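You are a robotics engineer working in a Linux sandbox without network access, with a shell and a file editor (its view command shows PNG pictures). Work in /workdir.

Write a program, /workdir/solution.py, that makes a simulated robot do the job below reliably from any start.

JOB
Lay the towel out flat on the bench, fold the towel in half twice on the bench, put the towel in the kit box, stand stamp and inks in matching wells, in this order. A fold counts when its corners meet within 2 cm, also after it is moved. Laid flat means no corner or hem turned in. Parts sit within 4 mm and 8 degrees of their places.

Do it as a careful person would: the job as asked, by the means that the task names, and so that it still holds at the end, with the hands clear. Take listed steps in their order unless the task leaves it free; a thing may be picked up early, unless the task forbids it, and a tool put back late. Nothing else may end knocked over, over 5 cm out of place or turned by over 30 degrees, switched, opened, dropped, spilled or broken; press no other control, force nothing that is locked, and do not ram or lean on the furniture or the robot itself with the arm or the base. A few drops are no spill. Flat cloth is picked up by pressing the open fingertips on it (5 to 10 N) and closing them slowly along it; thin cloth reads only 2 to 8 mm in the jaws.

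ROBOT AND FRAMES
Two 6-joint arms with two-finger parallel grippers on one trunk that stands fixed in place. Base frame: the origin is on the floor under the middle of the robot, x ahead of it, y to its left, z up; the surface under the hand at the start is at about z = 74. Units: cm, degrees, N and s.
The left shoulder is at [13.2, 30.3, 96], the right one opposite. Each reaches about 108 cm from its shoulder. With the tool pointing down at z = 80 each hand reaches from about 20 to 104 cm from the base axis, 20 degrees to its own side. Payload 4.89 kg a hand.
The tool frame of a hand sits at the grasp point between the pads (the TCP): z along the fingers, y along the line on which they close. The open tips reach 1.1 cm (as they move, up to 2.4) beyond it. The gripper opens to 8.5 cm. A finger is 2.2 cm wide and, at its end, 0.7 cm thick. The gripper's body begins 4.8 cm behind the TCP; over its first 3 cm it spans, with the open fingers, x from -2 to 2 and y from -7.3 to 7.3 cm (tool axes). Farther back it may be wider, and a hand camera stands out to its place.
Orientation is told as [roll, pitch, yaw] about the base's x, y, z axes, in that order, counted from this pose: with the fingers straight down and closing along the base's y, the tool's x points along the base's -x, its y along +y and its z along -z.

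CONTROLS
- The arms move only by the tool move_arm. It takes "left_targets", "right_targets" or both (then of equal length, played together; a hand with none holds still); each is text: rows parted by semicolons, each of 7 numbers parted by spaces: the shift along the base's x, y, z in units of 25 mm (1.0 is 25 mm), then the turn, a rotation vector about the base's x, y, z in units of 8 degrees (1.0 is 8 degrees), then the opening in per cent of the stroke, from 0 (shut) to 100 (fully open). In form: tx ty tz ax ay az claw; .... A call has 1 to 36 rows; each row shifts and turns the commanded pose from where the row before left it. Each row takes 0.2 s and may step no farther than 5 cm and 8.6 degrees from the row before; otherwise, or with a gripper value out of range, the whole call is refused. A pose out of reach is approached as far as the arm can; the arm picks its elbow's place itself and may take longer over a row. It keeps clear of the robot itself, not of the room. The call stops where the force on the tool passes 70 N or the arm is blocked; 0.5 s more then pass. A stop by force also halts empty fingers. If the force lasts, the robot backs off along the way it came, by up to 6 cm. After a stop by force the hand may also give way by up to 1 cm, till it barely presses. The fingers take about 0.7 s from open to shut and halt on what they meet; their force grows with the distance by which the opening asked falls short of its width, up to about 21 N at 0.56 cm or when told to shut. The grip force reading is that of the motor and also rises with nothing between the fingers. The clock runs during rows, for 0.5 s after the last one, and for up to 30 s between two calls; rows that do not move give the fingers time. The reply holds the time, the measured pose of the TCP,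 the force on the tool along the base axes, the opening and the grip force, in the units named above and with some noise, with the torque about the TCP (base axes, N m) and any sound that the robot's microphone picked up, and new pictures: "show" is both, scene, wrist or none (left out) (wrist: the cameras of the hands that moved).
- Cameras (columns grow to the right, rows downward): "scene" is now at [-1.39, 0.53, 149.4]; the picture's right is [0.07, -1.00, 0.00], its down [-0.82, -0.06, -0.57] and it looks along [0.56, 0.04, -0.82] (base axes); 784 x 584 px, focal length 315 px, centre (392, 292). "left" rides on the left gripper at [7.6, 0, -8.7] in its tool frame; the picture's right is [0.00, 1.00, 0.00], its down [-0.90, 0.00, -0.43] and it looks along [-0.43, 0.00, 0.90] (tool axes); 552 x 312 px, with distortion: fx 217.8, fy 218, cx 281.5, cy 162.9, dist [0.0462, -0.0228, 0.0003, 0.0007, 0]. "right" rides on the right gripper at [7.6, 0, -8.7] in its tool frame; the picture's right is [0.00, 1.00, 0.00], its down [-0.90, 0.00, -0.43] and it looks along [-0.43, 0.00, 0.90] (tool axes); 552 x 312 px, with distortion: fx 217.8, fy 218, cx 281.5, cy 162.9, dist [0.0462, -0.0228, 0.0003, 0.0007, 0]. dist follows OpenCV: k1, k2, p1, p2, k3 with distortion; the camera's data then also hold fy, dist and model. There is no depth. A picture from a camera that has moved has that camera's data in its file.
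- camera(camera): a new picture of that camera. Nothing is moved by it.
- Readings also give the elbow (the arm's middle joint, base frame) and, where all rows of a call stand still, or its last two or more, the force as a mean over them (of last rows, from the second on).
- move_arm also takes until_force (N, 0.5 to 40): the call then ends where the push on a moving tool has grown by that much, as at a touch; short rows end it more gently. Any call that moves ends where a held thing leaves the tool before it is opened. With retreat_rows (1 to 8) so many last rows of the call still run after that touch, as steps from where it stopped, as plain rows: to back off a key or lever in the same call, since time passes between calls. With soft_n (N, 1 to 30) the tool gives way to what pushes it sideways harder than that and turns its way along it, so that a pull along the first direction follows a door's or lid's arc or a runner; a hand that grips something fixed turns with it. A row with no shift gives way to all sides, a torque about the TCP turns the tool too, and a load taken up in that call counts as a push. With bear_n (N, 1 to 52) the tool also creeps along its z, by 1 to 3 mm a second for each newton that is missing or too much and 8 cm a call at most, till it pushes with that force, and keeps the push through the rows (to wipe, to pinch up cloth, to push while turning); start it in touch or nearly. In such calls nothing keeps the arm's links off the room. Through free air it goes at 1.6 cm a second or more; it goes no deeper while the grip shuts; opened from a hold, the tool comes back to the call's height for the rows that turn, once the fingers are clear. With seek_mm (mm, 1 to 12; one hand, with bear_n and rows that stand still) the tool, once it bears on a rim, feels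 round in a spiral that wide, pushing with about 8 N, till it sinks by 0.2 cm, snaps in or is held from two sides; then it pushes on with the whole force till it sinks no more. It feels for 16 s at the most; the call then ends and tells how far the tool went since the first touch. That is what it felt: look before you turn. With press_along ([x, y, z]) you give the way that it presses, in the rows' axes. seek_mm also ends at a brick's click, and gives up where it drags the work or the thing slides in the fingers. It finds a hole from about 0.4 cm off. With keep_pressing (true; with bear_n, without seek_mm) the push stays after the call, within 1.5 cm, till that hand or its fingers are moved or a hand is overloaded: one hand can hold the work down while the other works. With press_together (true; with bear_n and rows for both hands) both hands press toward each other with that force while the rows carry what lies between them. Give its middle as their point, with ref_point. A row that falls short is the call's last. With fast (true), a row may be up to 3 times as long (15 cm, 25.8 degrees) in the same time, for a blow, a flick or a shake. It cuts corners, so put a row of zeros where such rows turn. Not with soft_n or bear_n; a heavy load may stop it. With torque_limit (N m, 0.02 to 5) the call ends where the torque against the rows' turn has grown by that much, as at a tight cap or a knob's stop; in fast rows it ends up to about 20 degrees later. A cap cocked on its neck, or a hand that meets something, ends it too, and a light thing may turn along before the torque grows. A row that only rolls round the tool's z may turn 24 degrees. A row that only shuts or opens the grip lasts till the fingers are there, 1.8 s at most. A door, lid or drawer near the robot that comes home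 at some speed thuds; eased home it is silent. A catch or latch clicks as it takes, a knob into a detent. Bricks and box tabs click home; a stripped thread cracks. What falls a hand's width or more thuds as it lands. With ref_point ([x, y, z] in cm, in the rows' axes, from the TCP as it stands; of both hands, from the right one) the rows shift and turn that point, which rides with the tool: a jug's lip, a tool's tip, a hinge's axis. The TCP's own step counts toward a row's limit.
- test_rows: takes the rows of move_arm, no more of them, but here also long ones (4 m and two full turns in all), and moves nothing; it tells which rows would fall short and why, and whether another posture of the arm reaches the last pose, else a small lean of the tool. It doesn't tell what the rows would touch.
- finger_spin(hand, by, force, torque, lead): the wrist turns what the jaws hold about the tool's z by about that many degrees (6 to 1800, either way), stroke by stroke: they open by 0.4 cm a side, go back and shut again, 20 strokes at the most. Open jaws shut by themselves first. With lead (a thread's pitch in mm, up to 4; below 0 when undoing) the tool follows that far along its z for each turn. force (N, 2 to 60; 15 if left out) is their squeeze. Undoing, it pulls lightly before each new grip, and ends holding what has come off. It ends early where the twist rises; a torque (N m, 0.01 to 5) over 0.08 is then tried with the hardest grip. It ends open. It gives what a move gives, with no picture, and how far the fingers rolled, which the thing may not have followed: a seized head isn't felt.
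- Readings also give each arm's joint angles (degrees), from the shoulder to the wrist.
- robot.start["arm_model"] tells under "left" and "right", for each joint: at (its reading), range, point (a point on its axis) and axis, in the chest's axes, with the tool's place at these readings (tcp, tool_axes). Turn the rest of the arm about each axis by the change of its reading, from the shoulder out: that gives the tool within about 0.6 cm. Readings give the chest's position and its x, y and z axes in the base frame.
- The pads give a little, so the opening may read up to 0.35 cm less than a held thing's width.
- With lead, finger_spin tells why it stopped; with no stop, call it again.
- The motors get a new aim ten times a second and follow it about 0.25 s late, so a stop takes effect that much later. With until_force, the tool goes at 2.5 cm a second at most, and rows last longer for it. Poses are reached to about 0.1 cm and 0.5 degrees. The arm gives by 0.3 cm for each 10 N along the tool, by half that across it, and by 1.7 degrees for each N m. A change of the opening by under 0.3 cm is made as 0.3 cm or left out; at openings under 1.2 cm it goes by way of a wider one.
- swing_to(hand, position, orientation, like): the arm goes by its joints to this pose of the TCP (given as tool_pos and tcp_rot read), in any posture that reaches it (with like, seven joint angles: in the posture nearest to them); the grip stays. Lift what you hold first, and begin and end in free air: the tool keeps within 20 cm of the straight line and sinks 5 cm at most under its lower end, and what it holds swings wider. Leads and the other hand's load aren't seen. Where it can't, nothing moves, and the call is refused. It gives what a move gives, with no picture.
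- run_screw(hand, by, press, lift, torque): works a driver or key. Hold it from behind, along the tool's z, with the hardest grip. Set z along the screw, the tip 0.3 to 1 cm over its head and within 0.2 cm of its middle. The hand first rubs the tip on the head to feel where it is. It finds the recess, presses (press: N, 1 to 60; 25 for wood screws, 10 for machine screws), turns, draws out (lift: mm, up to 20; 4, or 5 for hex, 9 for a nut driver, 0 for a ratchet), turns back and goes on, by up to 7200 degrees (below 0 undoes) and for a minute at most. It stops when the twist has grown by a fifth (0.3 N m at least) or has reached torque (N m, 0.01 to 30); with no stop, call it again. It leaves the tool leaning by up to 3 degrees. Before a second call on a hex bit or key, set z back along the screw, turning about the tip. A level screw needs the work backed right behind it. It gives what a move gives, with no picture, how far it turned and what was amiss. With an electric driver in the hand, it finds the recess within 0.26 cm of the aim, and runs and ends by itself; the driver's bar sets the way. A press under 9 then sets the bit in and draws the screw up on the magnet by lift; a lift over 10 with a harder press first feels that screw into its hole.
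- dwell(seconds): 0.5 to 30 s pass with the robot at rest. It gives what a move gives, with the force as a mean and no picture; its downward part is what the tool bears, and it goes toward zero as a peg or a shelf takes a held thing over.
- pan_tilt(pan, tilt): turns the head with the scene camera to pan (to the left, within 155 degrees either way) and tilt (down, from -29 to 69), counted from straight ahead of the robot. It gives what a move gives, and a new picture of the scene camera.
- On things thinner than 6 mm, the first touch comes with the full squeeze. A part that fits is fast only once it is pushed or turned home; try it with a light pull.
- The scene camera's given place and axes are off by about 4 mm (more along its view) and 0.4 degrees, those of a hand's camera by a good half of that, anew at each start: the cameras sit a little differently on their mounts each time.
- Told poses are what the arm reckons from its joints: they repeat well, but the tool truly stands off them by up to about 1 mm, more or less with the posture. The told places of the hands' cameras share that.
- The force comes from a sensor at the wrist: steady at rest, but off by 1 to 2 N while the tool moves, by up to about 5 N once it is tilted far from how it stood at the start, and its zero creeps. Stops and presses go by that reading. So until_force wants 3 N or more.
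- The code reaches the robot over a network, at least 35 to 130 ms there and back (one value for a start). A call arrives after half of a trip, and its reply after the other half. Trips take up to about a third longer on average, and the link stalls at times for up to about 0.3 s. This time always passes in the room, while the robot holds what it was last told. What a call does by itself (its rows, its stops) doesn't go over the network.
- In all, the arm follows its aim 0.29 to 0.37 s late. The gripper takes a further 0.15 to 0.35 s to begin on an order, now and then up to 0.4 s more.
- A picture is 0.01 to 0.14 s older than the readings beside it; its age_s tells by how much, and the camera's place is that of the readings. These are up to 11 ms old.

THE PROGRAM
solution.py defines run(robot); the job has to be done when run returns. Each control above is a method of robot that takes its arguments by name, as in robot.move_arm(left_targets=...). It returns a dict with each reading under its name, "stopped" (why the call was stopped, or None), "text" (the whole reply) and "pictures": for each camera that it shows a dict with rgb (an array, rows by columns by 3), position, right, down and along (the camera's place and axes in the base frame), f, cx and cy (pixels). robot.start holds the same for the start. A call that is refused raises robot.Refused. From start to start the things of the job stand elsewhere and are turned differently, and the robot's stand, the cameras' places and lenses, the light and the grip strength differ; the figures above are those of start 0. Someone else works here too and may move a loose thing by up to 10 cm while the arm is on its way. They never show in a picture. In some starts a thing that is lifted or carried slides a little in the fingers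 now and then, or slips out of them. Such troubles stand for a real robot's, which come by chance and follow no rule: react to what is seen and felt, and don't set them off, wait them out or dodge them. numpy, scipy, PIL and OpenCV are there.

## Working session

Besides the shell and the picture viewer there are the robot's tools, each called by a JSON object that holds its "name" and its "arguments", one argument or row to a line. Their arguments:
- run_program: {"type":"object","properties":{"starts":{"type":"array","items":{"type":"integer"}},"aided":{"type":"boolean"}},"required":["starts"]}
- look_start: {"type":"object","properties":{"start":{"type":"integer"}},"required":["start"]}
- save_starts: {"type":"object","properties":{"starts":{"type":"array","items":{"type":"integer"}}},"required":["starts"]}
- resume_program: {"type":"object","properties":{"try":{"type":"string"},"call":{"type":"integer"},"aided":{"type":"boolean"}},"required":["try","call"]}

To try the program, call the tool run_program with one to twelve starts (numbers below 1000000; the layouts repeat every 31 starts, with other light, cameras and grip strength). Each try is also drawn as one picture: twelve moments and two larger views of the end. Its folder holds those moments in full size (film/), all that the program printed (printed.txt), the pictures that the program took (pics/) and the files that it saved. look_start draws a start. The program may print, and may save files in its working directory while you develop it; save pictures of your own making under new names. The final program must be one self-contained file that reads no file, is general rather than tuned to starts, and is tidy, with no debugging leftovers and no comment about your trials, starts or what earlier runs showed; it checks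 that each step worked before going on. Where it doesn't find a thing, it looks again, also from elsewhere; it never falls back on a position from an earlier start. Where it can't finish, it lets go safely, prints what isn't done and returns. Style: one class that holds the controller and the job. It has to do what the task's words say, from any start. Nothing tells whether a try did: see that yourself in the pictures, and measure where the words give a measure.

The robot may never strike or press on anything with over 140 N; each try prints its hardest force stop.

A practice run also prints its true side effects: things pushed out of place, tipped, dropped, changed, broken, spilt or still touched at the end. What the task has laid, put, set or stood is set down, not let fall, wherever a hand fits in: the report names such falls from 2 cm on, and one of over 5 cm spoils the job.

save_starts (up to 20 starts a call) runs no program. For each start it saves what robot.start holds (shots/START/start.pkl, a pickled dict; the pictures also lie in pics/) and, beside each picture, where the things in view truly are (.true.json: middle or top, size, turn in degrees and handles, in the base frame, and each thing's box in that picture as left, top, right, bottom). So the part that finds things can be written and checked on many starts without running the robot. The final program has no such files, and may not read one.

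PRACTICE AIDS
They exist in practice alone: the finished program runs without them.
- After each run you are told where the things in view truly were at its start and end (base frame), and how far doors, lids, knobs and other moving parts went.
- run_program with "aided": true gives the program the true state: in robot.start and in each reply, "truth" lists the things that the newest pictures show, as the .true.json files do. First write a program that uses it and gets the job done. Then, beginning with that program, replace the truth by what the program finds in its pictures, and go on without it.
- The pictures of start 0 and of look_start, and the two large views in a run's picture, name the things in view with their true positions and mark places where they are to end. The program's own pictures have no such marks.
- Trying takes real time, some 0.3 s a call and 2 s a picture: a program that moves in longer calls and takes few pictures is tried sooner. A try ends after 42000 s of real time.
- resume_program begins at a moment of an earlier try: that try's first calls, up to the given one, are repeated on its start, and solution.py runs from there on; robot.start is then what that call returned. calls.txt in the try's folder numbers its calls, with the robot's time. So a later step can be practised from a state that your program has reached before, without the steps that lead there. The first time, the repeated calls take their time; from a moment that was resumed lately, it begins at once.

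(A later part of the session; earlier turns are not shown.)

```bash
cd /workdir && rm src/65_box.py && cat > src/60_fold.py <<'EOF'
    # ------------------------------------------------------------------ folding and boxing
    # Both hands pinch up the ends of a crease and lift it, so that the two halves hang side by
    # side.  Drawn along as they come down, the hems trail out evenly and lie on each other.

    def inspect(self, long, short, tolerance):
        """The outline of the folded towel, which has to be a clean rectangle of this size."""
        shape = self.find_towel(20 + 0.68 * long)
        if min(max(self.misfit(shape, *size)) for size in permutations((long, short))) > tolerance:
            raise RuntimeError("the towel's corners don't meet")
        return shape

    def crease_of(self, shape, heading, share):
        """The line across the towel that lies this share of its length ahead of its middle."""
        corners = self.box_round(shape).corners
        sides = np.roll(corners, -1, axis=0) - corners
        sides = (sides - np.roll(sides, 2, axis=0)) / 2
        heading += self.wrap(self.heading(max(sides, key=np.linalg.norm)) - heading, 90)
        length, width = ((sides @ self.toward(heading + turn)).max() for turn in (0, 90))
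        return SimpleNamespace(middle=corners.mean(axis=0) + share * length * self.toward(heading),
                               heading=heading, span=width - 2 * GRIP_INSET,
                               drop=(0.5 + share) * length - RIDGE_OPENING / 2)

    def halve(self, shape, heading, layers):
        """Fold the towel in half across a heading.  Gives the heading of the crease from the hems."""
        crease = self.crease_of(shape, heading, 0.0)
        return self.lift_and_lay(crease, self.berths_for(crease, layers), layers)

    def box_towel(self, heading, tolerance):
        """Lift the folded towel by its last crease into the bay, and see that it lies inside."""
        self.find_box()
        self.mark_obstacles()
        crease = self.crease_of(self.inspect(PAD_LONG, PAD_SHORT, tolerance), heading, CREASE_SHARE)
        berths = [SimpleNamespace(end=self.box.bay + BAY_REACH * way, heading=self.heading(way),
                                  floor=TRAY_Z, profile=BAY_LANDING, trouble=0.0)
                  for way in (-self.box.along, self.box.along)]
        self.lift_and_lay(crease, berths, 4)
        self.find_box()
        shape = self.inspect(PAD_LONG, PAD_SHORT, tolerance)
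        if self.depth_in_bay(shape.outline).min() < -1.0:
            raise RuntimeError("the towel hangs over the wall of the box")

    def berths_for(self, crease, layers):
        """Free places on the bench to lay a crease, where both hands can pinch the towel anew."""
        ends = self.bench.grid.points[::3, ::3, :2].reshape(-1, 2)
        ends = ends[np.linalg.norm(ends - crease.middle, axis=1) < 45]
        run, berths = crease.drop + DRAG, []
        for turn in range(-180, 180, 15):
            way, along = self.toward(crease.heading + turn), self.toward(crease.heading + turn + 90)
            rim = (RIM * [run + 2, crease.span + 2 * GRIP_INSET] - [run / 2 - 1, 0]) @ [way, along]
            again = ends - (layers == 2) * (crease.drop / 2 - 1) * way
            margins = [self.elbow_room(ends[:, None] + rim).min(axis=1) - 2.5]
            for hand, arm in self.arms.items():
                own = ends + SIDE[hand] * along[1] * crease.span / 2 * along - arm.base[:2]
                spans = np.linalg.norm([own, own - run * way], axis=2)
                margins += [*0.6 * (100 - spans), *0.6 * (spans - 32),
                            0.5 * (92 - np.linalg.norm(again - arm.base[:2], axis=1))]
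            trouble = (np.exp(-0.6 * np.array(margins)).sum(axis=0)
                       + np.linalg.norm(ends - run * way - crease.middle, axis=1) / 300
                       + (self.wrap(turn, 180) / (45 * layers)) ** 2)
            best = trouble.argmin()
            berths.append(SimpleNamespace(end=ends[best], again=again[best], heading=crease.heading + turn,
                                          floor=BENCH_Z, profile=LANDING, trouble=trouble[best]))
        berths = sorted(berths, key=lambda berth: berth.trouble)[:10]
        for berth in berths:
            holds = self.holds_on(SimpleNamespace(middle=berth.again, span=PAD_SHORT - 2 * GRIP_INSET,
                                                  heading=berth.heading + 90 * (layers == 2)))
            berth.trouble += self.strain(holds[0]) / 2 if holds else 20
        return sorted(berths, key=lambda berth: berth.trouble)

    @staticmethod
    def strain(hold):
        return sum(grip.cost for grip in hold.values())

    def holds_on(self, crease):
        """The ways for both hands to stand on the ends of a crease, the most upright first."""
        line, holds = np.array([*crease.middle, BENCH_Z + 1.0, crease.heading, 0.0]), []
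        for side in (1, -1):
            ways = [[list(self.leanings(hand, SimpleNamespace(offset=side * SIDE[hand] * crease.span / 2,
                                                              turn=turn, pose=None), line))
                     for turn in (-90, 90)] for hand in HANDS]
            holds += [self.cheapest(dict(zip(HANDS, options)), RIDGE_OPENING) for options in product(*ways)]
        return sorted(filter(None, holds), key=self.strain)

    def leanings(self, hand, grip, line):
        """The ways to hold one end of a line (x, y, z, heading, wished tilt) after the grip's last pose.

        The fingers lean along the line, nearly as they pinched it, and tilt round it.
        """
        way = self.toward(line[3])
        along = self.leftward(way)
        if grip.pose is None:
            before = []
            options = [dict(lean=lean, pinched=lean, tilt=0, cost=(lean / 20) ** 2) for lean in range(-35, 36, 7)]
        else:
            before = [grip.pose]
            options = [dict(lean=grip.pinched + bend, tilt=tilt,
                            cost=(bend / 12) ** 2 + ((tilt - line[4]) / 45) ** 2 + ((tilt - grip.tilt) / 70) ** 2)
                       for bend, tilt in product((0, -9, 9, -18, 18), grip.tilt + np.arange(-30, 31, 10))]
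        for option in options:
            upright = self.at(line[:2] + grip.offset * along, line[2], line[3] + grip.turn, option["lean"] * along)
            tilting = self.turn_of(self.at(line, 0.0, 0.0, -option["tilt"] * way))
            pose = self.unwound(hand, self.pose_of(upright[:3], tilting * self.turn_of(upright)))
            if self.manageable(hand, pose, *before):
                yield self.changed(grip, pose=pose, **option)

    def flight(self, crease, berth, turn):
        """The lines by which a crease rises, turns by this much on its way, and lands on a berth."""
        way, heading = self.toward(berth.heading), crease.heading + turn
        sense = np.sign(way @ self.toward(heading))
        landing = [[*berth.end - (back * crease.drop + more_back) * way,
                    berth.floor + up * crease.drop + more_up, heading, sense * tilt]
                   for back, more_back, up, more_up, tilt in berth.profile]
        count = int(max(abs(turn) / 22, self.gap(crease.middle, landing[0]) / 14)) + 1
        lines = np.linspace([*crease.middle, 0.0, crease.heading, 0.0], landing[0], 4 * count + 1)
        under = lines[:, :2] + np.multiply.outer(np.linspace(-0.5, 0.5, 7) * crease.span, self.toward(lines[:, 3] + 90).T)
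        lines[:, 2] = ndimage.maximum_filter1d(self.ground(under, 3.5).max(axis=0), 7) + crease.drop + 2
        return np.vstack([lines[::4], landing])

    def plan_lift(self, crease, berths):
        """The easiest series of holds that takes a crease to one of these berths."""
        best = SimpleNamespace(cost=np.inf)
        for berth, hold in product(berths, self.holds_on(crease)):
            for turn in sorted(self.wrap(berth.heading - crease.heading + np.array([0, 180])), key=abs):
                holds, cost = [hold], berth.trouble + self.strain(hold) + (turn / 120) ** 2
                for line in self.flight(crease, berth, turn):
                    if cost > best.cost - 0.5 or abs(turn) > 150:
                        break
                    holds.append(self.cheapest({hand: list(self.leanings(hand, grip, line))
                                                for hand, grip in holds[-1].items()}, 1.0))
                    cost += self.strain(holds[-1]) / 3 if holds[-1] else np.inf
                    if not holds[-1]:
                        break
                else:
                    if cost < best.cost:
                        best = SimpleNamespace(cost=cost, holds=holds, berth=berth)
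        if best.cost == np.inf:
            raise RuntimeError("the two hands can't carry the towel from where it lies")
        return best

    def lift_and_lay(self, crease, berths, layers):
        """Pinch up a crease and lay it on a berth.  Gives the heading in which it was laid."""
        plan = self.plan_lift(crease, berths)
        paths = {hand: np.array([hold[hand].pose for hold in plan.holds]) for hand in HANDS}
        self.pinch_ridge({hand: path[0] for hand, path in paths.items()}, layers)
        stretch = TAUTNESS / 2 * (paths["left"] - paths["right"]) * [1, 1, 0, 0, 0, 0]
        paths = {hand: path + SIDE[hand] * stretch for hand, path in paths.items()}
        first = 1 - len(plan.berth.profile)
        self.carry({hand: path[1:first] for hand, path in paths.items()}, step=2.0, ease=6)
        self.carry({hand: path[first:] for hand, path in paths.items()}, step=LANDING_STEP, ease=3)
        self.release_ridge()
        self.towel_near = plan.berth.end - (crease.drop / 2 - 1) * self.toward(plan.berth.heading)
        return plan.berth.heading

    def aside(self, hand, pose):
        """A pose above this one, and well away from the other hand."""
        return self.at(pose[:2] + 12 * self.unit(self.parked(hand)[:2] - self.parked(OTHER[hand])[:2]),
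                       BENCH_Z + 13, pose[3], pose[4:6] / 2)

    def pinch_ridge(self, poses, layers):
        """Press the open fingertips of both hands on the cloth and gather it up between them."""
        self.travel({hand: self.aside(hand, pose) for hand, pose in poses.items()}, opening=RIDGE_OPENING)
        self.go({hand: [self.shifted(pose, z=BENCH_Z + z) for z in (9, 3.5)] for hand, pose in poses.items()})
        self.settle(poses)
        self.stroke(dict.fromkeys(HANDS, np.zeros(2)), 0.0, RIDGE_FORCE, (4, 9, 3))
        self.lift(HANDS, 3, step=1.0)
        if min(map(self.width, HANDS)) < 0.085 * layers:
            raise RuntimeError("a hand has not got all layers of the towel")

    def release_ridge(self):
        """Open both hands, draw them back along the fingers, and part them."""
        self.set_jaws(HANDS, 1.8)
        poses = {hand: self.pose(hand) for hand in HANDS}
        self.move({hand: [pose - [*5.5 * self.fingers_of(pose), 0, 0, 0], self.aside(hand, pose)]
                   for hand, pose in poses.items()}, step=2.5)

EOF
python3 - <<'EOF'
import sys; sys.path.insert(0,'dev')
from ed import *
import re
s=open('src/00_head.py').read()
a=s.index('FOLD_RISE'); b=s.index('\nWELL_PITCH')
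s=s[:a]+'''GRIP_INSET = 2.2                # of a pinch from the end of a crease
RIDGE_OPENING, RIDGE_FORCE = 4.6, 10
CREASE_SHARE = 0.49
TAUTNESS = 0.014                # by this share a carried crease is stretched
DRAG = 8.0                      # of the hems over the bench as the towel comes down
BAY_REACH = 11.0                # from the middle of the bay to where the crease is let go
LANDING_STEP = 1.6
# Way still to go, and height: each a share of the hanging length and some cm.  Then the tilt.
LANDING = ((1, DRAG, 1, 2, 0), (1, DRAG - 2, 1, -1, 0), (1, -3.5, 1, -3.2, 10),
           (0.2, 0.5, 0.36, 0, 20), (0, 0, 0, 1.3, 20))
BAY_LANDING = ((1, 9, 1, 2, 0), (1, 0, 1, -0.5, 0), (0.2, 0.5, 0.36, 0, 0), (0, 0, 0, 1.5, 0))
'''+s[b:]
open('src/00_head.py','w').write(s)
s=open('src/10_arm.py').read()
a=s.index('    def manageable'); b=s.index('    def room_between')
s=s[:a]+'''    def manageable(self, hand, pose, before=None):
        """Whether the arm takes a pose clear of everything, without unwinding its wrist on the way."""
        joints = self.posture(hand, pose)
        if joints.spare < 0.9 or before is not None and abs(joints.twist - self.posture(hand, before).twist) > 180:
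            return False
        bulges = np.array([joints.knuckle, joints.corner, joints.wrist])
        return (joints.knuckle[0] > TRUNK_FRONT and self.comfortable(hand, pose, 0.9)
                and (pose[2] > BENCH_Z + 15 or self.headroom(pose, 2.0) > 0.7
                     and (bulges[:, 2] - self.ground(bulges, 8.0)).min() > 9))

'''+s[b:]
s=s.replace('''        for choice in sorted(product(*options.values()), key=lambda both: sum(o.cost for o in both)):
            for hand, option in zip(options, choice):
                if not hasattr(option, "body"):
                    option.body = self.body(hand, option.pose, opening)
            if len(choice) == 1 or self.apart(choice[0].body, choice[1].body) > ARM_GAP:
''','''        bodies = {}
        for choice in sorted(product(*options.values()), key=lambda both: sum(o.cost for o in both)):
            for hand, option in zip(options, choice):
                if id(option) not in bodies:
                    bodies[id(option)] = self.body(hand, option.pose, opening)
            if len(choice) == 1 or self.apart(*(bodies[id(option)] for option in choice)) > ARM_GAP:
''')
open('src/10_arm.py','w').write(s)
sub('src/00_head.py','ARM_GAP = 2.5 ','TRUNK_FRONT = 26.0              # a wrist stays ahead of this\nARM_GAP = 2.5 ')
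sub('src/50_towel_hold.py','''                    over=BENCH_Z + 9)
        for hand''','''                    over=BENCH_Z + 9)
        self.settle(poses)

    def settle(self, poses):
        for hand''')
EOF
cat dev/ed.py; cat dev/build.sh
```

```text
def sub(f,a,b):
    f='/workdir/src/'+f if '/' not in f else f
    s=open(f).read(); assert s.count(a)==1,(f,a,s.count(a)); open(f,'w').write(s.replace(a,b))
def method(f,name,new):
    import re
    f='/workdir/src/'+f; s=open(f).read()
    m=re.search(r'(    @staticmethod\n)?    def '+name+r'\(.*?\n(?=\n    (def |@|# ---)|\n*\Z)',s,re.S); assert m,name
    rest=s[m.end():]
    open(f,'w').write(s[:m.start()]+(new.strip('\n')+'\n'+rest if new else rest[1:]))
#!/bin/bash
# usage: build.sh [wrapper files]
cd /workdir; cat src/*.py > dev/core.py; cat dev/core.py "$@" > solution.py; python3 -m py_compile solution.py
```

```bash
cd /workdir && grep -B1 "stroke" runs/052_start1/log.txt | cut -c1-150; rm src/57_shove.py && python3 - <<'EOF'
import sys; sys.path.insert(0,'dev')
from ed import *
sub('50_towel_hold.py','''        for depth, share in product((13, 9), (0.0, 0.5, 1.0)):
            spot = tip.point + depth * self.unit((1 - share) * way - share * tip.out)
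            if cv2.pointPolygonTest(np.float32(shape.outline), tuple(spot), True) > 3:
                plan = self.plan_shove(np.array([[*spot + step * way, 0.0] for step in (0, 3, 6)]), (0,), 3.0)
                if plan:
                    self.shove(plan)
                    return True
        return False
''','''        for depth, share, hand in product((13, 9), (0.0, 0.5, 1.0), HANDS):
            track = tip.point + depth * self.unit((1 - share) * way - share * tip.out) + np.outer((0, 6), way)
            if (cv2.pointPolygonTest(np.float32(shape.outline), tuple(track[0]), True) > 3
                    and self.elbow_room(track).min() > 3 and self.shove({hand: track})):
                return True
        return False
''')
method('55_smooth.py','slide','''
    def slide(self, shape):
        """Press on both ends of the open towel and slide it onto the site.  False if it can't."""
        corners = self.box_round(shape).corners
        middle, left = corners.mean(axis=0), self.unit([1, 1, -1, -1] @ corners)
        leading = np.sign((self.site.centre - middle) @ self.site.ahead)
        for lead, half in product((9 * leading, 0, -9 * leading), (18, 13)):
            if self.shove({hand: [middle - lead * self.leftward(left) + SIDE[hand] * half * left,
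                                  self.on_site(lead, SIDE[hand] * half)] for hand in HANDS}):
                self.laid = [self.on_site(*np.array([-self.leftward(left), left]) @ (place - middle))
                             for place in self.laid]
                self.towel_near = self.site.centre
                return True
        return False

    def shove(self, tracks):
        """Press shut fingertips on the cloth and slide them from point to point, if the arms can."""
        stands = self.cheapest({hand: list(self.pressings(hand, track)) for hand, track in tracks.items()}, 0.0)
        if stands:
            self.travel({hand: self.raised(stand.pose, 0.9) for hand, stand in stands.items()},
                        over=BENCH_Z + 8, opening=0.0)
            self.play({hand: self.pose(hand) + np.outer([0, 1, 1], stand.last - stand.pose)
                       for hand, stand in stands.items()}, [4, 13, 1], bear_n=4, press_along=[0, 0, -1])
            self.lift(stands, 7)
        return bool(stands)
''')
s=open('tmp/fake.py').read()
s=s[:s.index("if __name__")]+'''if __name__=='__main__':
  import time
  I=lambda v:str(np.round(v).astype(int).tolist()).replace(' ','')
  for s in map(int,sys.argv[1:]):
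    j=fake(s); j.shape=shp(j,j.on_site(0,0),j.site.left,47.3,34.4); o=[]
    j.W=.6; j.holding=lambda:[h for h in HANDS if j.opening[h]==0]; pl=j.plan_lift
    def plan(c,b):
        t=time.time(); p=pl(c,b); H=p.holds
        o.append('\\n   %s>%s c%.1f %ds '%(I([*c.middle,c.heading]),I([*p.berth.end,p.berth.heading]),p.cost,time.time()-t)+' '.join(I([H[0][h].turn])+I([x[h].lean for x in H])+I([x[h].tilt/10 for x in H]) for h in HANDS)); return p
    j.plan_lift=plan; t=time.time()
    try:
        h=j.halve(j.shape,j.site.angle,2); j.shape=shp(j,j.towel_near,j.toward(h+90),47.3,17.2)
        h=j.halve(j.inspect(47.3,17.2,2),h+90,4); j.shape=shp(j,j.towel_near,j.toward(h),23.6,17.2); j.box_towel(h,2)
    except RuntimeError as e: o.append(str(e)[4:40]*('hangs' not in str(e)))
    print(s,I(j.site.centre),round(j.T),round(time.time()-t),round(j.low,1),*o,flush=True)
'''
open('tmp/fake.py','w').write(s)
EOF
dev/build.sh; (timeout 500 python3 tmp/fake.py 1 12 17 > tmp/o1.txt 2>&1 & timeout 500 python3 tmp/fake.py 29 22 4 > tmp/o2.txt 2>&1; wait); cat tmp/o1.txt tmp/o2.txt | cut -c1-230
```

```text
>> K down 13 [[-17.3,23.1,0.8],[-17.1,-23.3,0.2],[17.0,-23.6,0.3],[16.5,23.2,0.1]] 03/12 33.7 34.0 01/23 46.4 46.8 top 1.0 w [4.6, 4.64] span 43.0
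14 t196 r48 stroke  l[69.8,39.8,74.2,-92.2,-0.2,0.4] F[0.2,0.0,7.8] w0.61 r[68.3,-3.2,74.2,-92.3,-0.1,-0.1] F[-1.3,-0.3,8.3] w0.46 
--
>> K down 35 [[-24.0,-8.1,0.5],[23.3,-8.4,0.5],[23.5,-8.1,0.0],[-23.5,-8.0,0.3]] 03/12 0.5 0.4 01/23 47.2 46.9 top 0.9 w [4.64, 4.64] span 13.3
36 t246 r197 stroke  l[69.4,18.0,74.4,-1.6,-13.8,0.2] F[-1.8,0.1,11.2] w0.68 r[56.2,18.6,74.5,-1.5,14.2,-0.2] F[0.0,-0.6,11.3] w0.99 
1 [69,19] 110 6 2.8 
   [69,19,0]>[50,20,-180] c0.3 0s [-90][0,0,0,0,0,0,0,0][0,0,0,0,0,-1,-2,-1] [-90][0,0,0,0,0,0,0,0][0,0,0,0,0,-1,-2,-2] 
   [56,20,-90]>[56,2,-105] c1.0 1s [90][7,7,7,7,7,7,7,7][0,0,0,0,0,1,2,1] [-90][-7,-7,-7,-7,-7,-7,-7,-7][0,0,3,3,2,1,2,2] 
   [55,0,-105]>[48,-21,-180] c0.7 0s [90][7,7,7,7,7,7,7,7,7,7][0,0,0,0,0,1,1,0,0,0] [-90][-7,-7,-7,-7,-7,-7,-7,-7,-7,-7][0,0,0,0,0,0,0,0,0,0] 
12 [76,25] 122 6 2.8 
   [76,25,0]>[68,2,-180] c0.5 0s [-90][0,0,0,0,0,0,0,0,0][0,0,0,0,0,0,-1,-2,-2] [-90][0,0,0,0,0,0,0,0,0][0,0,0,0,0,0,-1,-2,-2] 
   [74,2,-90]>[76,-4,60] c1.3 1s [90][14,14,14,14,14,14,14,14,14,14][0,0,0,0,0,0,0,-1,-2,-2] [-90][-7,-7,-7,-7,-7,-7,-7,-7,-7,-7][0,1,0,0,0,0,0,-1,-2,-1] 
   [77,-3,60]>[28,19,-180] c0.7 0s [-90][-7,-7,-7,-7,-7,-7,-7,-7,-7][0,0,0,0,0,0,0,1,3] [90][7,7,7,7,7,7,7,7,7][0,-1,0,0,0,0,0,0,0] 
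17 [86,29] 107 5 2.6 
   [86,29,-10]>[64,26,-175] c5.2 0s [-90][0,0,0,0,0,0,0,0][0,0,0,0,0,-1,-2,-2] [-90][0,0,0,0,0,0,0,0][0,-1,-2,-2,-2,-1,-2,-2] 
   [71,26,-85]>[74,6,-85] c3.9 0s [90][-21,-21,-21,-21,-21,-21,-21,-21][0,0,0,0,0,1,0,0] [90][7,7,7,7,7,7,7,7][0,0,2,2,2,1,2,2] 
   [74,4,-85]>[90,-11,0] c1.4 1s [-90][-14,-5,-14,-14,-14,-14,-14,-14,-14,-14][0,-1,0,0,0,0,0,0,0,-1] [90][7,7,7,7,7,7,7,7,7,7][0,1,0,0,0,0,0,0,0,0] 
29 [71,-6] 81 8 2.8 
   [71,-6,0]>[54,-4,-180] c0.5 0s [-90][0,0,0,0,0,0,0,0][0,0,0,0,0,-1,-2,-2] [-90][0,0,0,0,0,0,0,0][0,0,0,0,0,-1,-2,-2] 
   [60,-4,-90]>[70,6,75] c1.0 0s [90][7,7,7,7,7,7,7,7,7][0,0,0,0,0,0,-1,-2,-2] [-90][-14,-14,-14,-14,-14,-14,-14,-14,-14][0,0,0,0,0,0,-1,-1,0] two hands can't carry the towel from
22 [90,0] 107 7 3.2 
   [90,0,0]>[75,2,-180] c2.5 0s [-90][0,0,0,0,0,0,0,0][0,0,-2,-2,-1,-1,-2,-2] [-90][0,0,0,0,0,0,0,0][0,0,-2,-2,-1,-1,-2,-2] 
   [81,2,-90]>[46,-24,-180] c4.7 3s [-90][0,9,0,0,0,0,0,0,0,0,0,0][0,-1,-2,-1,-1,-1,-2,-2,-1,-1,-2,-2] [90][28,28,28,28,28,28,28,28,28,28,28,28][0,1,0,0,0,0,0,0,0,-1,-2,0] 
   [45,-24,-180]>[43,19,180] c0.1 0s [90][0,0,0,0,0,0,0,0,0,0][0,0,0,0,0,0,0,0,0,0] [-90][-7,-7,-7,-7,-7,-7,-7,-7,-7,-7][0,0,0,0,0,0,0,0,0,0] 
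4 [69,34] 109 5 2.6 
   [69,34,0]>[51,33,-180] c1.6 0s [-90][0,0,0,0,0,0,0,0][0,0,0,0,0,-1,-2,-2] [-90][0,0,0,0,0,0,0,0][0,0,0,0,0,-1,-2,-2] 
   [57,33,-90]>[54,26,-195] c2.3 0s [90][-21,-21,-21,-21,-21,-21,-21,-21,-21,-21,-21][0,0,0,0,0,0,0,0,-1,-2,-2] [90][7,7,7,7,7,7,7,7,7,7,7][0,0,0,0,0,-1,-1,-1,-1,-2,-2] 
   [52,26,-195]>[53,-6,-180] c0.2 0s [90][0,0,0,0,0,0,0,0,0,0][0,0,0,0,0,1,1,0,0,0] [-90][-7,-7,-7,-7,-7,-7,-7,-7,-7,-7][0,0,0,0,0,0,0,0,0,0] 
```

```bash
cd /workdir && cat > dev/gaps.py <<'EOF'

Dev.phase=''; PICS=True
def K_(j,tag):
    j.picture('scene')
    if 'towel' not in j.truth: return
    K=np.array(j.truth['towel']['own_corners']); l,r=j.pose('left')[:2],j.pose('right')[:2]; fr=j.toward(j.plan.berth.heading); m=j.plan.berth.end
    if j.holding(): m=(l+r)/2; n=j.leftward(j.unit(l-r)); e={h:j.plan.holds[-1][h].pose[:2] for h in HANDS}; fr=n*np.sign(j.leftward(e['left']-e['right'])@fr)
    A=np.array([[*fr,0],[*j.leftward(fr),0],[0,0,1]]); d=lambda a,b:round(float(np.linalg.norm((K[a]-K[b]))),1)
    log('>> K',j.phase+'.'+tag,j.n,str(r1((K-[*m,74.1])@A.T)).replace(' ',''),'|',d(0,3),d(1,2),*([d(0,1),d(2,3),d(0,2),d(1,3)] if d(0,1)<30 else []),'| top',round(j.truth['towel']['top_z']-74,1),'w',*[j.width(h) for h in HANDS])
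def after(name,g):
    f=getattr(Dev,name)
    def wrapper(self,*a,**k):
        if name=='plan_lift': t=time.time()
        try: r=f(self,*a,**k)
        except RuntimeError:
            if self.phase and name in('carry','pinch_ridge'): K_(self,'fail')
            raise
        if self.phase: g(self,r,*a)
        return r
    setattr(Dev,name,wrapper)
I_=lambda v:str(np.round(v).astype(int).tolist()).replace(' ','')
def _plan(j,p,c,b):
    j.plan=p; j.leg=0; H=p.holds
    log('>> PLAN %s>%s c%.1f span %.1f drop %.1f'%(r1([*c.middle,c.heading]),I_([*p.berth.end,p.berth.heading]),p.cost,c.span,c.drop),*[I_([H[0][h].turn])+I_([x[h].lean for x in H])+I_([x[h].tilt/10 for x in H]) for h in HANDS])
after('plan_lift',_plan); after('pinch_ridge',lambda j,*a:K_(j,'pin')); after('settle',lambda j,*a:hasattr(j,'plan') and 0)
after('carry',lambda j,*a:K_(j,'hang' if j.pose('left')[2]>80 else 'laid'))
def _seen(j,r,*a):
    if hasattr(j,'plan'): K_(j,'see')
after('find_towel',_seen)
def folds(j,shape):
    j.call('pan_tilt',pan=j.heading(j.site.centre+j.box.centre),tilt=48.)
    j.phase='f1'; h=j.halve(shape,j.site.angle,2); shape=j.inspect(TOWEL_LONG,PAD_SHORT,5)
    j.phase='f2'; h=j.halve(shape,h+90,4)
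    j.phase='bx'; j.box_towel(h,5); log('>> BOXED',j.n,round(j.state['time']))
EOF
cat > dev/r.py <<'EOF'

@resumed
def run(j):
    j.limit=5000; j.towel_near=j.site.centre
    try: folds(j,j.scan(j.find_towel()))
    except RuntimeError as e: log('>> ERR',j.n,str(e)[:100])
    print(j.n,round(time.time()-j.t0))
EOF
dev/v.sh ""
```

```text
07:07:43
```

{"name": "resume_program", "arguments": {
  "try": "046_start1",
  "call": 71,
  "aided": true
}}

```text
start 1: the program ran to its end; ended at 245 s after 33 calls; force stops 0; side effects: towel is still touched; picture: runs/053_start1/film.png
truly, at the start (base frame, cm): towel middle [75.6, 25.4, 76.8], its own corners [[71.7, 38.5, 74.1], [82.8, 27.7, 74.1], [62.9, 14.8, 74.1], [74.1, 34.4, 78.4]], 15% lying open; bench top [82.3, -29.5, 74.0], turned -90.0 degrees; kit box top [58.8, -21.2, 74.5], turned -90.0 degrees; dot stamp middle [59.9, -47.3, 77.6], turned -177.0 degrees; red ink pot middle [66.5, -47.0, 76.9], turned -87.0 degrees; yellow ink pot middle [53.4, -47.7, 76.9], turned -87.0 degrees; green ink pot middle [46.8, -48.0, 76.9], turned -87.0 degrees; blue ink pot middle [73.1, -46.6, 76.9], turned -87.0 degrees; ink tray middle [59.9, -47.3, 74.5], turned -87.0 degrees; kit box middle [58.8, -24.5, 75.8], turned -90.0 degrees
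truly, at the end (base frame, cm): towel middle [55.4, 19.1, 74.6], its own corners [[63.3, 40.8, 74.1], [62.9, -2.6, 74.1], [63.2, -2.5, 74.6], [63.4, 40.2, 74.4]], 47% lying open; bench top [82.3, -29.5, 74.0], turned -90.0 degrees; kit box top [58.8, -21.2, 74.5], turned -90.0 degrees; dot stamp middle [59.9, -47.3, 77.6], turned -177.0 degrees; red ink pot middle [66.5, -47.0, 76.9], turned -87.0 degrees; yellow ink pot middle [53.4, -47.7, 76.9], turned -87.0 degrees; green ink pot middle [46.8, -48.0, 76.9], turned -87.0 degrees; blue ink pot middle [73.1, -46.6, 76.9], turned -87.0 degrees
33 173
```

```bash
cd /workdir; for r in 053; do echo == $r; grep -E "^>> (K|PLAN|ERR|BOXED)|Error" runs/${r}_*/log.txt | cut -c4-200 ; done; rm -f tmp/a.png; python3 dev/sc.py 6 053_start1
```

```text
== 053
PLAN [69.0, 18.2, -1.8]>[48,20,-182] c0.4 span 42.5 drop 14.9 [-90][0,0,0,0,0,0,0,0][0,0,0,0,0,-1,-2,-1] [-90][0,0,0,0,0,0,0,0][0,0,0,0,0,-1,-2,-2]
K f1.pin 16 [[15.1,-23.9,0.0],[15.1,23.3,0.2],[-15.1,23.7,0.3],[-14.7,-23.2,0.0]] | 29.8 30.2 | top 4.1 w 0.23 0.42
K f1.hang 18 [[1.6,-23.7,1.4],[0.9,23.4,1.4],[-0.7,23.6,1.4],[0.6,-23.2,1.7]] | 1.2 1.6 | top 18.6 w 0.23 0.23
K f1.laid 20 [[-14.9,-23.9,0.0],[-15.2,23.4,0.0],[-15.4,23.5,0.5],[-15.1,-23.4,0.3]] | 0.6 0.5 | top 2.9 w 0.23 0.23
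K f1.see 25 [[-15.0,-23.9,0.0],[-15.3,23.4,0.0],[-15.5,23.5,0.5],[-15.2,-23.4,0.3]] | 0.6 0.5 | top 1.5 w 8.51 1.82
PLAN [55.2, 18.9, -91.6]>[56,27,-272] c0.9 span 12.8 drop 21.8 [90][7,7,7,7,7,7,7,7,7][0,0,-1,-1,-1,-1,-1,-2,-2] [-90][-7,-7,-7,-7,-7,-7,-7,-7,-7][0,0,0,0,0,0,-1,0,0]
K f2.fail 33 [[22.1,-7.6,0.0],[-21.3,-8.3,0.0],[-21.2,-8.6,0.5],[21.5,-7.7,0.3]] | 0.7 0.6 | top 4.5 w 0.27 0.23
ERR 33 a hand has not got all layers of the towel
```

View /workdir/tmp/a.png

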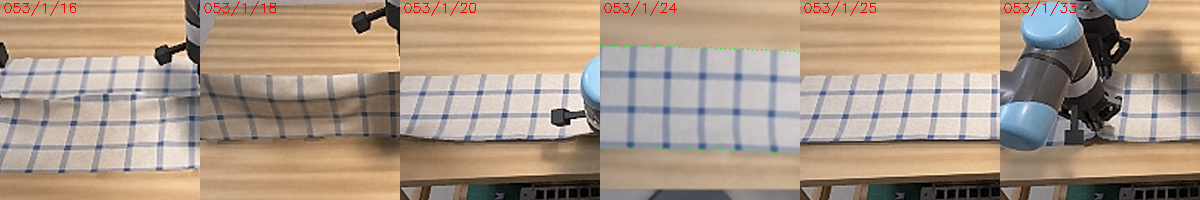

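```bash
cd /workdir && python3 - <<'EOF'
import sys; sys.path.insert(0,'dev')
from ed import *
sub('60_fold.py','''< 0.085 * layers:
            raise RuntimeError("a hand has not got all layers of the towel")''','''< FIRM:
            raise RuntimeError("a hand has not got hold of the towel")''')
EOF
dev/v.sh ""
```

```text
07:11:32
```

{"name": "resume_program", "arguments": {
  "try": "046_start1",
  "call": 71,
  "aided": true
}}

```text
start 1: the program ran to its end; ended at 277 s after 46 calls; force stops 0; side effects: none; picture: runs/054_start1/film.png
truly, at the start (base frame, cm): towel middle [75.6, 25.4, 76.8], its own corners [[71.7, 38.5, 74.1], [82.8, 27.7, 74.1], [62.9, 14.8, 74.1], [74.1, 34.4, 78.4]], 15% lying open; bench top [82.3, -29.5, 74.0], turned -90.0 degrees; kit box top [58.8, -21.2, 74.5], turned -90.0 degrees; dot stamp middle [59.9, -47.3, 77.6], turned -177.0 degrees; red ink pot middle [66.5, -47.0, 76.9], turned -87.0 degrees; yellow ink pot middle [53.4, -47.7, 76.9], turned -87.0 degrees; green ink pot middle [46.8, -48.0, 76.9], turned -87.0 degrees; blue ink pot middle [73.1, -46.6, 76.9], turned -87.0 degrees; ink tray middle [59.9, -47.3, 74.5], turned -87.0 degrees; kit box middle [58.8, -24.5, 75.8], turned -90.0 degrees
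truly, at the end (base frame, cm): towel middle [56.4, 13.3, 74.7], its own corners [[60.5, 27.0, 74.9], [56.2, 21.2, 74.1], [69.7, 19.2, 74.1], [69.6, 19.4, 74.7]], 31% lying open; bench top [82.3, -29.5, 74.0], turned -90.0 degrees; kit box top [58.8, -21.2, 74.5], turned -90.0 degrees; dot stamp middle [59.9, -47.3, 77.6], turned -177.0 degrees; red ink pot middle [66.5, -47.0, 76.9], turned -87.0 degrees; yellow ink pot middle [53.4, -47.7, 76.9], turned -87.0 degrees; green ink pot middle [46.8, -48.0, 76.9], turned -87.0 degrees; blue ink pot middle [73.1, -46.6, 76.9], turned -87.0 degrees; kit box middle [58.8, -24.5, 75.8], turned -90.0 degrees; ink tray middle [59.9, -47.3, 74.5], turned -87.0 degrees
46 273
```

```bash
cd /workdir; for r in 054; do echo == $r; grep -E "^>> (K|PLAN|ERR|BOXED)|Error" runs/${r}_*/log.txt | cut -c4-200 | tail -n +5; done; rm -f tmp/a.png; python3 dev/sc.py 6 054_start1
```

```text
== 054
K f1.see 25 [[-15.0,-24.1,0.0],[-15.3,23.4,0.0],[-15.4,23.4,0.4],[-15.0,-23.4,0.2]] | 0.7 0.4 | top 1.2 w 8.51 1.82
PLAN [55.0, 19.1, -91.5]>[56,2,-106] c1.0 span 12.8 drop 21.8 [90][7,7,7,7,7,7,7,7,7][0,0,0,0,0,0,1,2,1] [-90][-7,-7,-7,-7,-7,-7,-7,-7,-7][0,0,1,3,3,2,1,2,2]
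K f2.pin 33 [[-22.5,7.2,0.0],[21.4,8.6,0.0],[21.4,8.6,0.5],[-21.6,7.3,0.2]] | 0.9 0.5 | top 4.4 w 0.57 0.23
K f2.hang 35 [[3.0,-1.1,0.0],[8.3,-4.3,0.0],[2.2,8.3,1.8],[-0.0,8.0,2.3]] | 9.9 14.1 6.2 2.3 9.6 15.1 | top 25.1 w 0.57 0.23
K f2.laid 37 [[-25.7,-2.3,0.8],[-19.1,-4.8,0.0],[-20.9,8.7,0.0],[-21.1,8.5,0.6]] | 11.7 13.6 7.2 0.7 12.0 13.4 | top 3.3 w 0.57 0.23
K bx.see 46 [[-25.9,-2.4,0.8],[-19.1,-4.9,0.0],[-21.0,8.6,0.0],[-21.2,8.5,0.6]] | 11.9 13.6 7.3 0.6 12.1 13.5 | top 3.6 w 8.47 1.75
ERR 46 the towel's corners don't meet
```

View /workdir/tmp/a.png

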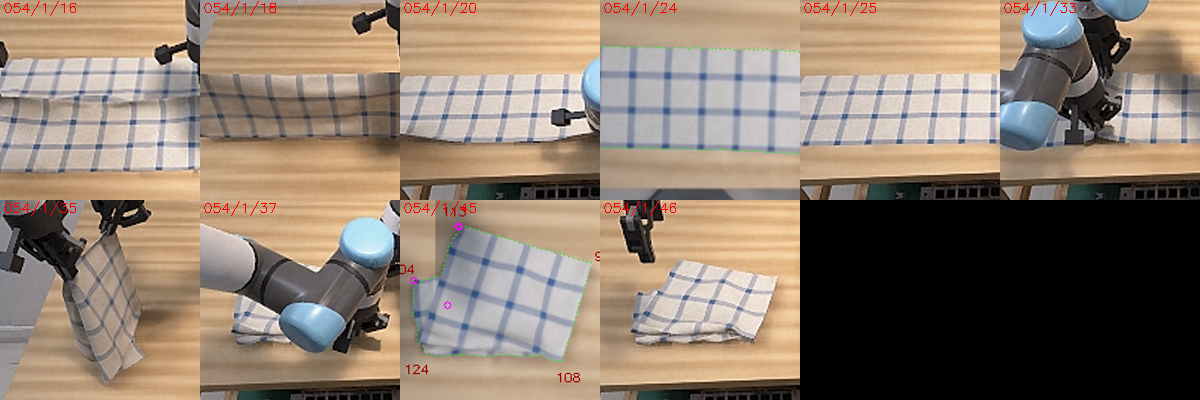

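```bash
cd /workdir && ls runs/054_start1/ctx*; sed -n '94,98p' runs/054_start1/calls.txt | cut -c1-100; python3 dev/save.py 046_start1:71 054_start1:25 && cat > dev/r.py <<'EOF'

BOX=False; STOP=False; FIRST=None
def _pr(self,poses,layers):
    if FIRST is None or self.phase!='f2': return _pr0(self,poses,layers)
    self.travel({hand: self.aside(hand, pose) for hand, pose in poses.items()}, opening=RIDGE_OPENING)
    self.go({hand: [self.shifted(pose, z=BENCH_Z + z) for z in (9, 3.5)] for hand, pose in poses.items()})
    self.settle(poses); K=np.array(self.truth['towel']['own_corners']).mean(0); a,b=sorted(HANDS,key=lambda h:-self.gap(poses[h],K))
    self.stroke({a:np.zeros(2)},0.0,RIDGE_FORCE,(4,9,3)); FIRST and self.lift([a],FIRST,step=1.0); K_(self,'one')
    self.stroke({b:np.zeros(2)},0.0,RIDGE_FORCE,(4,9,3)); self.move({h:[self.shifted(self.pose(h),z=77)] for h in HANDS},step=1.0); K_(self,'pin')
_pr0=Dev.pinch_ridge; Dev.pinch_ridge=_pr
@resumed
def run(j):
    j.limit=5000
    try:
        if j.key=='046_start1:71': j.towel_near=j.site.centre; folds(j,j.scan(j.find_towel()))
        else:
            j.towel_near=np.array(j.truth['towel']['centre'][:2]); shape=j.inspect(TOWEL_LONG,PAD_SHORT,5); j.phase='f2'; h=j.halve(shape,-90,4)
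            if BOX: j.phase='bx'; j.box_towel(h,5); log('>> BOXED',j.n,round(j.state['time']))
            else: j.inspect(PAD_LONG,PAD_SHORT,9)
    except RuntimeError as e: log('>> ERR',j.n,str(e)[:100])
    print(''.join(l[3:] for l in open('log.txt') if l.startswith(('>> K','>> ERR'))))
EOF
dev/v.sh "RIDGE_OPENING=8.4"
```

```text
runs/054_start1/ctx000.pkl
runs/054_start1/ctx022.pkl
runs/054_start1/ctx041.pkl
94 217.1 s move_arm
95 217.2 s camera
96 217.6 s camera
97 228.2 s move_arm
98 229.5 s move_arm
07:16:58
```

{"name": "resume_program", "arguments": {
  "try": "054_start1",
  "call": 96,
  "aided": true
}}

```text
start 1: the program ran to its end; ended at 275 s after 21 calls; force stops 0; side effects: none; picture: runs/055_start1/film.png
truly, at the start (base frame, cm): towel middle [75.6, 25.4, 76.8], its own corners [[71.7, 38.5, 74.1], [82.8, 27.7, 74.1], [62.9, 14.8, 74.1], [74.1, 34.4, 78.4]], 15% lying open; bench top [82.3, -29.5, 74.0], turned -90.0 degrees; kit box top [58.8, -21.2, 74.5], turned -90.0 degrees; dot stamp middle [59.9, -47.3, 77.6], turned -177.0 degrees; red ink pot middle [66.5, -47.0, 76.9], turned -87.0 degrees; yellow ink pot middle [53.4, -47.7, 76.9], turned -87.0 degrees; green ink pot middle [46.8, -48.0, 76.9], turned -87.0 degrees; blue ink pot middle [73.1, -46.6, 76.9], turned -87.0 degrees; ink tray middle [59.9, -47.3, 74.5], turned -87.0 degrees; kit box middle [58.8, -24.5, 75.8], turned -90.0 degrees
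truly, at the end (base frame, cm): towel middle [56.7, 11.4, 74.9], its own corners [[61.4, 24.0, 75.5], [59.2, 18.2, 74.1], [68.4, 17.9, 74.1], [68.8, 19.4, 74.2]], 29% lying open; bench top [82.3, -29.5, 74.0], turned -90.0 degrees; kit box top [58.8, -21.2, 74.5], turned -90.0 degrees; dot stamp middle [59.9, -47.3, 77.6], turned -177.0 degrees; red ink pot middle [66.5, -47.0, 76.9], turned -87.0 degrees; yellow ink pot middle [53.4, -47.7, 76.9], turned -87.0 degrees; green ink pot middle [46.8, -48.0, 76.9], turned -87.0 degrees; blue ink pot middle [73.1, -46.6, 76.9], turned -87.0 degrees; kit box middle [58.8, -24.5, 75.8], turned -90.0 degrees; ink tray middle [59.9, -47.3, 74.5], turned -87.0 degrees
K f2.pin 10 [[-20.7,8.0,0.0],[19.1,8.4,0.0],[19.1,8.4,0.4],[-20.1,8.0,0.2]] | 0.6 0.4 | top 5.7 w 1.22 1.18
K f2.hang 12 [[-0.1,-1.0,0.0],[5.9,-0.1,0.0],[1.8,7.6,2.1],[0.1,7.8,1.3]] | 8.9 8.9 6.1 1.9 9.1 9.9 | top 24.7 w 1.22 1.18
K f2.laid 14 [[-23.2,-0.7,1.6],[-17.0,-1.2,0.0],[-19.3,7.7,0.0],[-20.9,7.6,0.1]] | 8.8 9.2 6.4 1.5 9.4 9.6 | top 4.2 w 1.1 1.18
K f2.see 21 [[-23.2,-0.7,1.4],[-17.1,-1.2,0.0],[-19.4,7.7,0.0],[-20.9,7.7,0.1]] | 8.8 9.2 6.4 1.6 9.4 9.7 | top 3.4 w 8.51 1.82
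```

```bash
cd /workdir && dev/v.sh "RIDGE_OPENING=6.4"
```

```text
07:21:17
```

{"name": "resume_program", "arguments": {
  "try": "054_start1",
  "call": 96,
  "aided": true
}}

```text
start 1: the program ran to its end; ended at 271 s after 21 calls; force stops 0; side effects: none; picture: runs/056_start1/film.png
truly, at the start (base frame, cm): towel middle [75.6, 25.4, 76.8], its own corners [[71.7, 38.5, 74.1], [82.8, 27.7, 74.1], [62.9, 14.8, 74.1], [74.1, 34.4, 78.4]], 15% lying open; bench top [82.3, -29.5, 74.0], turned -90.0 degrees; kit box top [58.8, -21.2, 74.5], turned -90.0 degrees; dot stamp middle [59.9, -47.3, 77.6], turned -177.0 degrees; red ink pot middle [66.5, -47.0, 76.9], turned -87.0 degrees; yellow ink pot middle [53.4, -47.7, 76.9], turned -87.0 degrees; green ink pot middle [46.8, -48.0, 76.9], turned -87.0 degrees; blue ink pot middle [73.1, -46.6, 76.9], turned -87.0 degrees; ink tray middle [59.9, -47.3, 74.5], turned -87.0 degrees; kit box middle [58.8, -24.5, 75.8], turned -90.0 degrees
truly, at the end (base frame, cm): towel middle [58.4, 10.2, 74.3], its own corners [[68.8, 20.2, 74.2], [68.8, 18.9, 74.1], [69.1, 18.0, 74.1], [68.7, 19.2, 74.7]], 26% lying open; bench top [82.3, -29.5, 74.0], turned -90.0 degrees; kit box top [58.8, -21.2, 74.5], turned -90.0 degrees; dot stamp middle [59.9, -47.3, 77.6], turned -177.0 degrees; red ink pot middle [66.5, -47.0, 76.9], turned -87.0 degrees; yellow ink pot middle [53.4, -47.7, 76.9], turned -87.0 degrees; green ink pot middle [46.8, -48.0, 76.9], turned -87.0 degrees; blue ink pot middle [73.1, -46.6, 76.9], turned -87.0 degrees; kit box middle [58.8, -24.5, 75.8], turned -90.0 degrees; ink tray middle [59.9, -47.3, 74.5], turned -87.0 degrees
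K f2.pin 10 [[-20.7,7.7,0.0],[20.4,8.3,0.0],[20.4,8.3,0.5],[-20.1,7.8,0.2]] | 0.6 0.5 | top 5.6 w 0.46 1.33
K f2.hang 12 [[-0.1,7.3,0.5],[0.4,7.9,1.4],[1.2,8.1,1.8],[-0.4,8.6,2.5]] | 2.4 0.9 1.2 1.8 2.0 1.5 | top 25.2 w 0.46 1.33
K f2.laid 14 [[-21.7,7.3,0.1],[-20.5,7.8,0.1],[-19.7,8.3,0.0],[-21.0,7.4,0.6]] | 0.9 1.0 1.3 1.7 2.2 0.8 | top 3.7 w 0.49 1.33
K f2.see 21 [[-21.7,7.5,0.1],[-20.5,7.8,0.0],[-19.7,8.4,0.0],[-20.7,7.6,0.6]] | 1.1 0.9 1.3 1.4 2.2 0.7 | top 1.9 w 8.51 1.79
```

```bash
cd /workdir && dev/v.sh "FIRST=2; BOX=True"
```

```text
07:23:45
```

{"name": "resume_program", "arguments": {
  "try": "054_start1",
  "call": 96,
  "aided": true
}}

```text
start 1: the program ran to its end; ended at 339 s after 48 calls; force stops 0; side effects: none; picture: runs/057_start1/film.png
truly, at the start (base frame, cm): towel middle [75.6, 25.4, 76.8], its own corners [[71.7, 38.5, 74.1], [82.8, 27.7, 74.1], [62.9, 14.8, 74.1], [74.1, 34.4, 78.4]], 15% lying open; bench top [82.3, -29.5, 74.0], turned -90.0 degrees; kit box top [58.8, -21.2, 74.5], turned -90.0 degrees; dot stamp middle [59.9, -47.3, 77.6], turned -177.0 degrees; red ink pot middle [66.5, -47.0, 76.9], turned -87.0 degrees; yellow ink pot middle [53.4, -47.7, 76.9], turned -87.0 degrees; green ink pot middle [46.8, -48.0, 76.9], turned -87.0 degrees; blue ink pot middle [73.1, -46.6, 76.9], turned -87.0 degrees; ink tray middle [59.9, -47.3, 74.5], turned -87.0 degrees; kit box middle [58.8, -24.5, 75.8], turned -90.0 degrees
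truly, at the end (base frame, cm): towel middle [59.5, -18.5, 75.4], its own corners [[72.7, -13.2, 77.7], [72.7, -12.6, 76.6], [69.6, -29.1, 74.6], [68.9, -30.4, 74.6]], 29% lying open; bench top [82.3, -29.5, 74.0], turned -90.0 degrees; kit box top [58.8, -21.2, 74.5], turned -90.0 degrees; dot stamp middle [59.9, -47.3, 77.6], turned -177.0 degrees; red ink pot middle [66.5, -47.0, 76.9], turned -87.0 degrees; yellow ink pot middle [53.4, -47.7, 76.9], turned -87.0 degrees; green ink pot middle [46.8, -48.0, 76.9], turned -87.0 degrees; blue ink pot middle [73.1, -46.6, 76.9], turned -87.0 degrees; kit box middle [58.8, -24.5, 75.8], turned -90.0 degrees; ink tray middle [59.9, -47.3, 74.5], turned -87.0 degrees
K f2.one 10 [[-23.6,5.3,0.0],[22.9,6.4,0.0],[22.9,6.4,0.4],[-23.0,5.3,0.2]] | 0.6 0.4 | top 3.3 w 0.34 4.64
K f2.pin 13 [[-22.4,6.6,0.0],[21.5,7.8,0.0],[21.5,7.8,0.5],[-21.8,6.6,0.2]] | 0.6 0.5 | top 4.5 w 0.34 0.23
K f2.hang 15 [[0.2,-2.2,0.0],[5.9,0.9,0.0],[0.9,7.3,1.7],[-0.7,8.4,2.5]] | 10.9 8.3 6.6 2.1 9.7 10.2 | top 25.2 w 0.42 0.23
K f2.laid 17 [[-24.5,-2.5,2.8],[-19.4,0.1,0.0],[-21.0,8.2,0.0],[-21.5,8.4,0.3]] | 11.5 8.2 6.3 0.6 11.6 8.5 | top 4.3 w 0.34 0.23
K bx.see 26 [[-24.5,-2.4,2.8],[-19.4,0.1,0.0],[-21.1,8.2,0.0],[-21.5,8.5,0.3]] | 11.6 8.2 6.3 0.6 11.5 8.6 | top 4.3 w 8.51 1.75
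K bx.pin 33 [[-24.4,-0.4,3.5],[-20.1,1.2,0.0],[-20.7,9.5,0.0],[-20.4,9.6,0.3]] | 11.2 8.4 5.8 0.4 11.2 8.4 | top 4.2 w 0.3 0.23
K bx.hang 36 [[4.4,-13.2,2.5],[4.6,-12.5,2.2],[3.2,7.5,2.2],[-0.0,7.7,2.3]] | 21.4 20.1 0.8 3.2 20.7 20.7 | top 25.7 w 0.27 0.23
K bx.laid 38 [[-24.9,-8.0,3.7],[-24.9,-8.5,2.5],[-21.7,8.0,0.5],[-21.0,9.3,0.5]] | 18.0 16.9 1.3 1.5 16.6 18.3 | top 6.9 w 0.3 0.23
K bx.see 48 [[-24.9,-8.0,3.6],[-24.9,-8.6,2.5],[-21.8,7.9,0.5],[-21.1,9.2,0.5]] | 17.9 16.9 1.3 1.5 16.5 18.3 | top 6.8 w 8.51 1.82
```

```bash
cd /workdir; rm -f tmp/a.png; python3 dev/sc.py 7 055_start1 056_start1 057_start1
```

```text
(no output)
```

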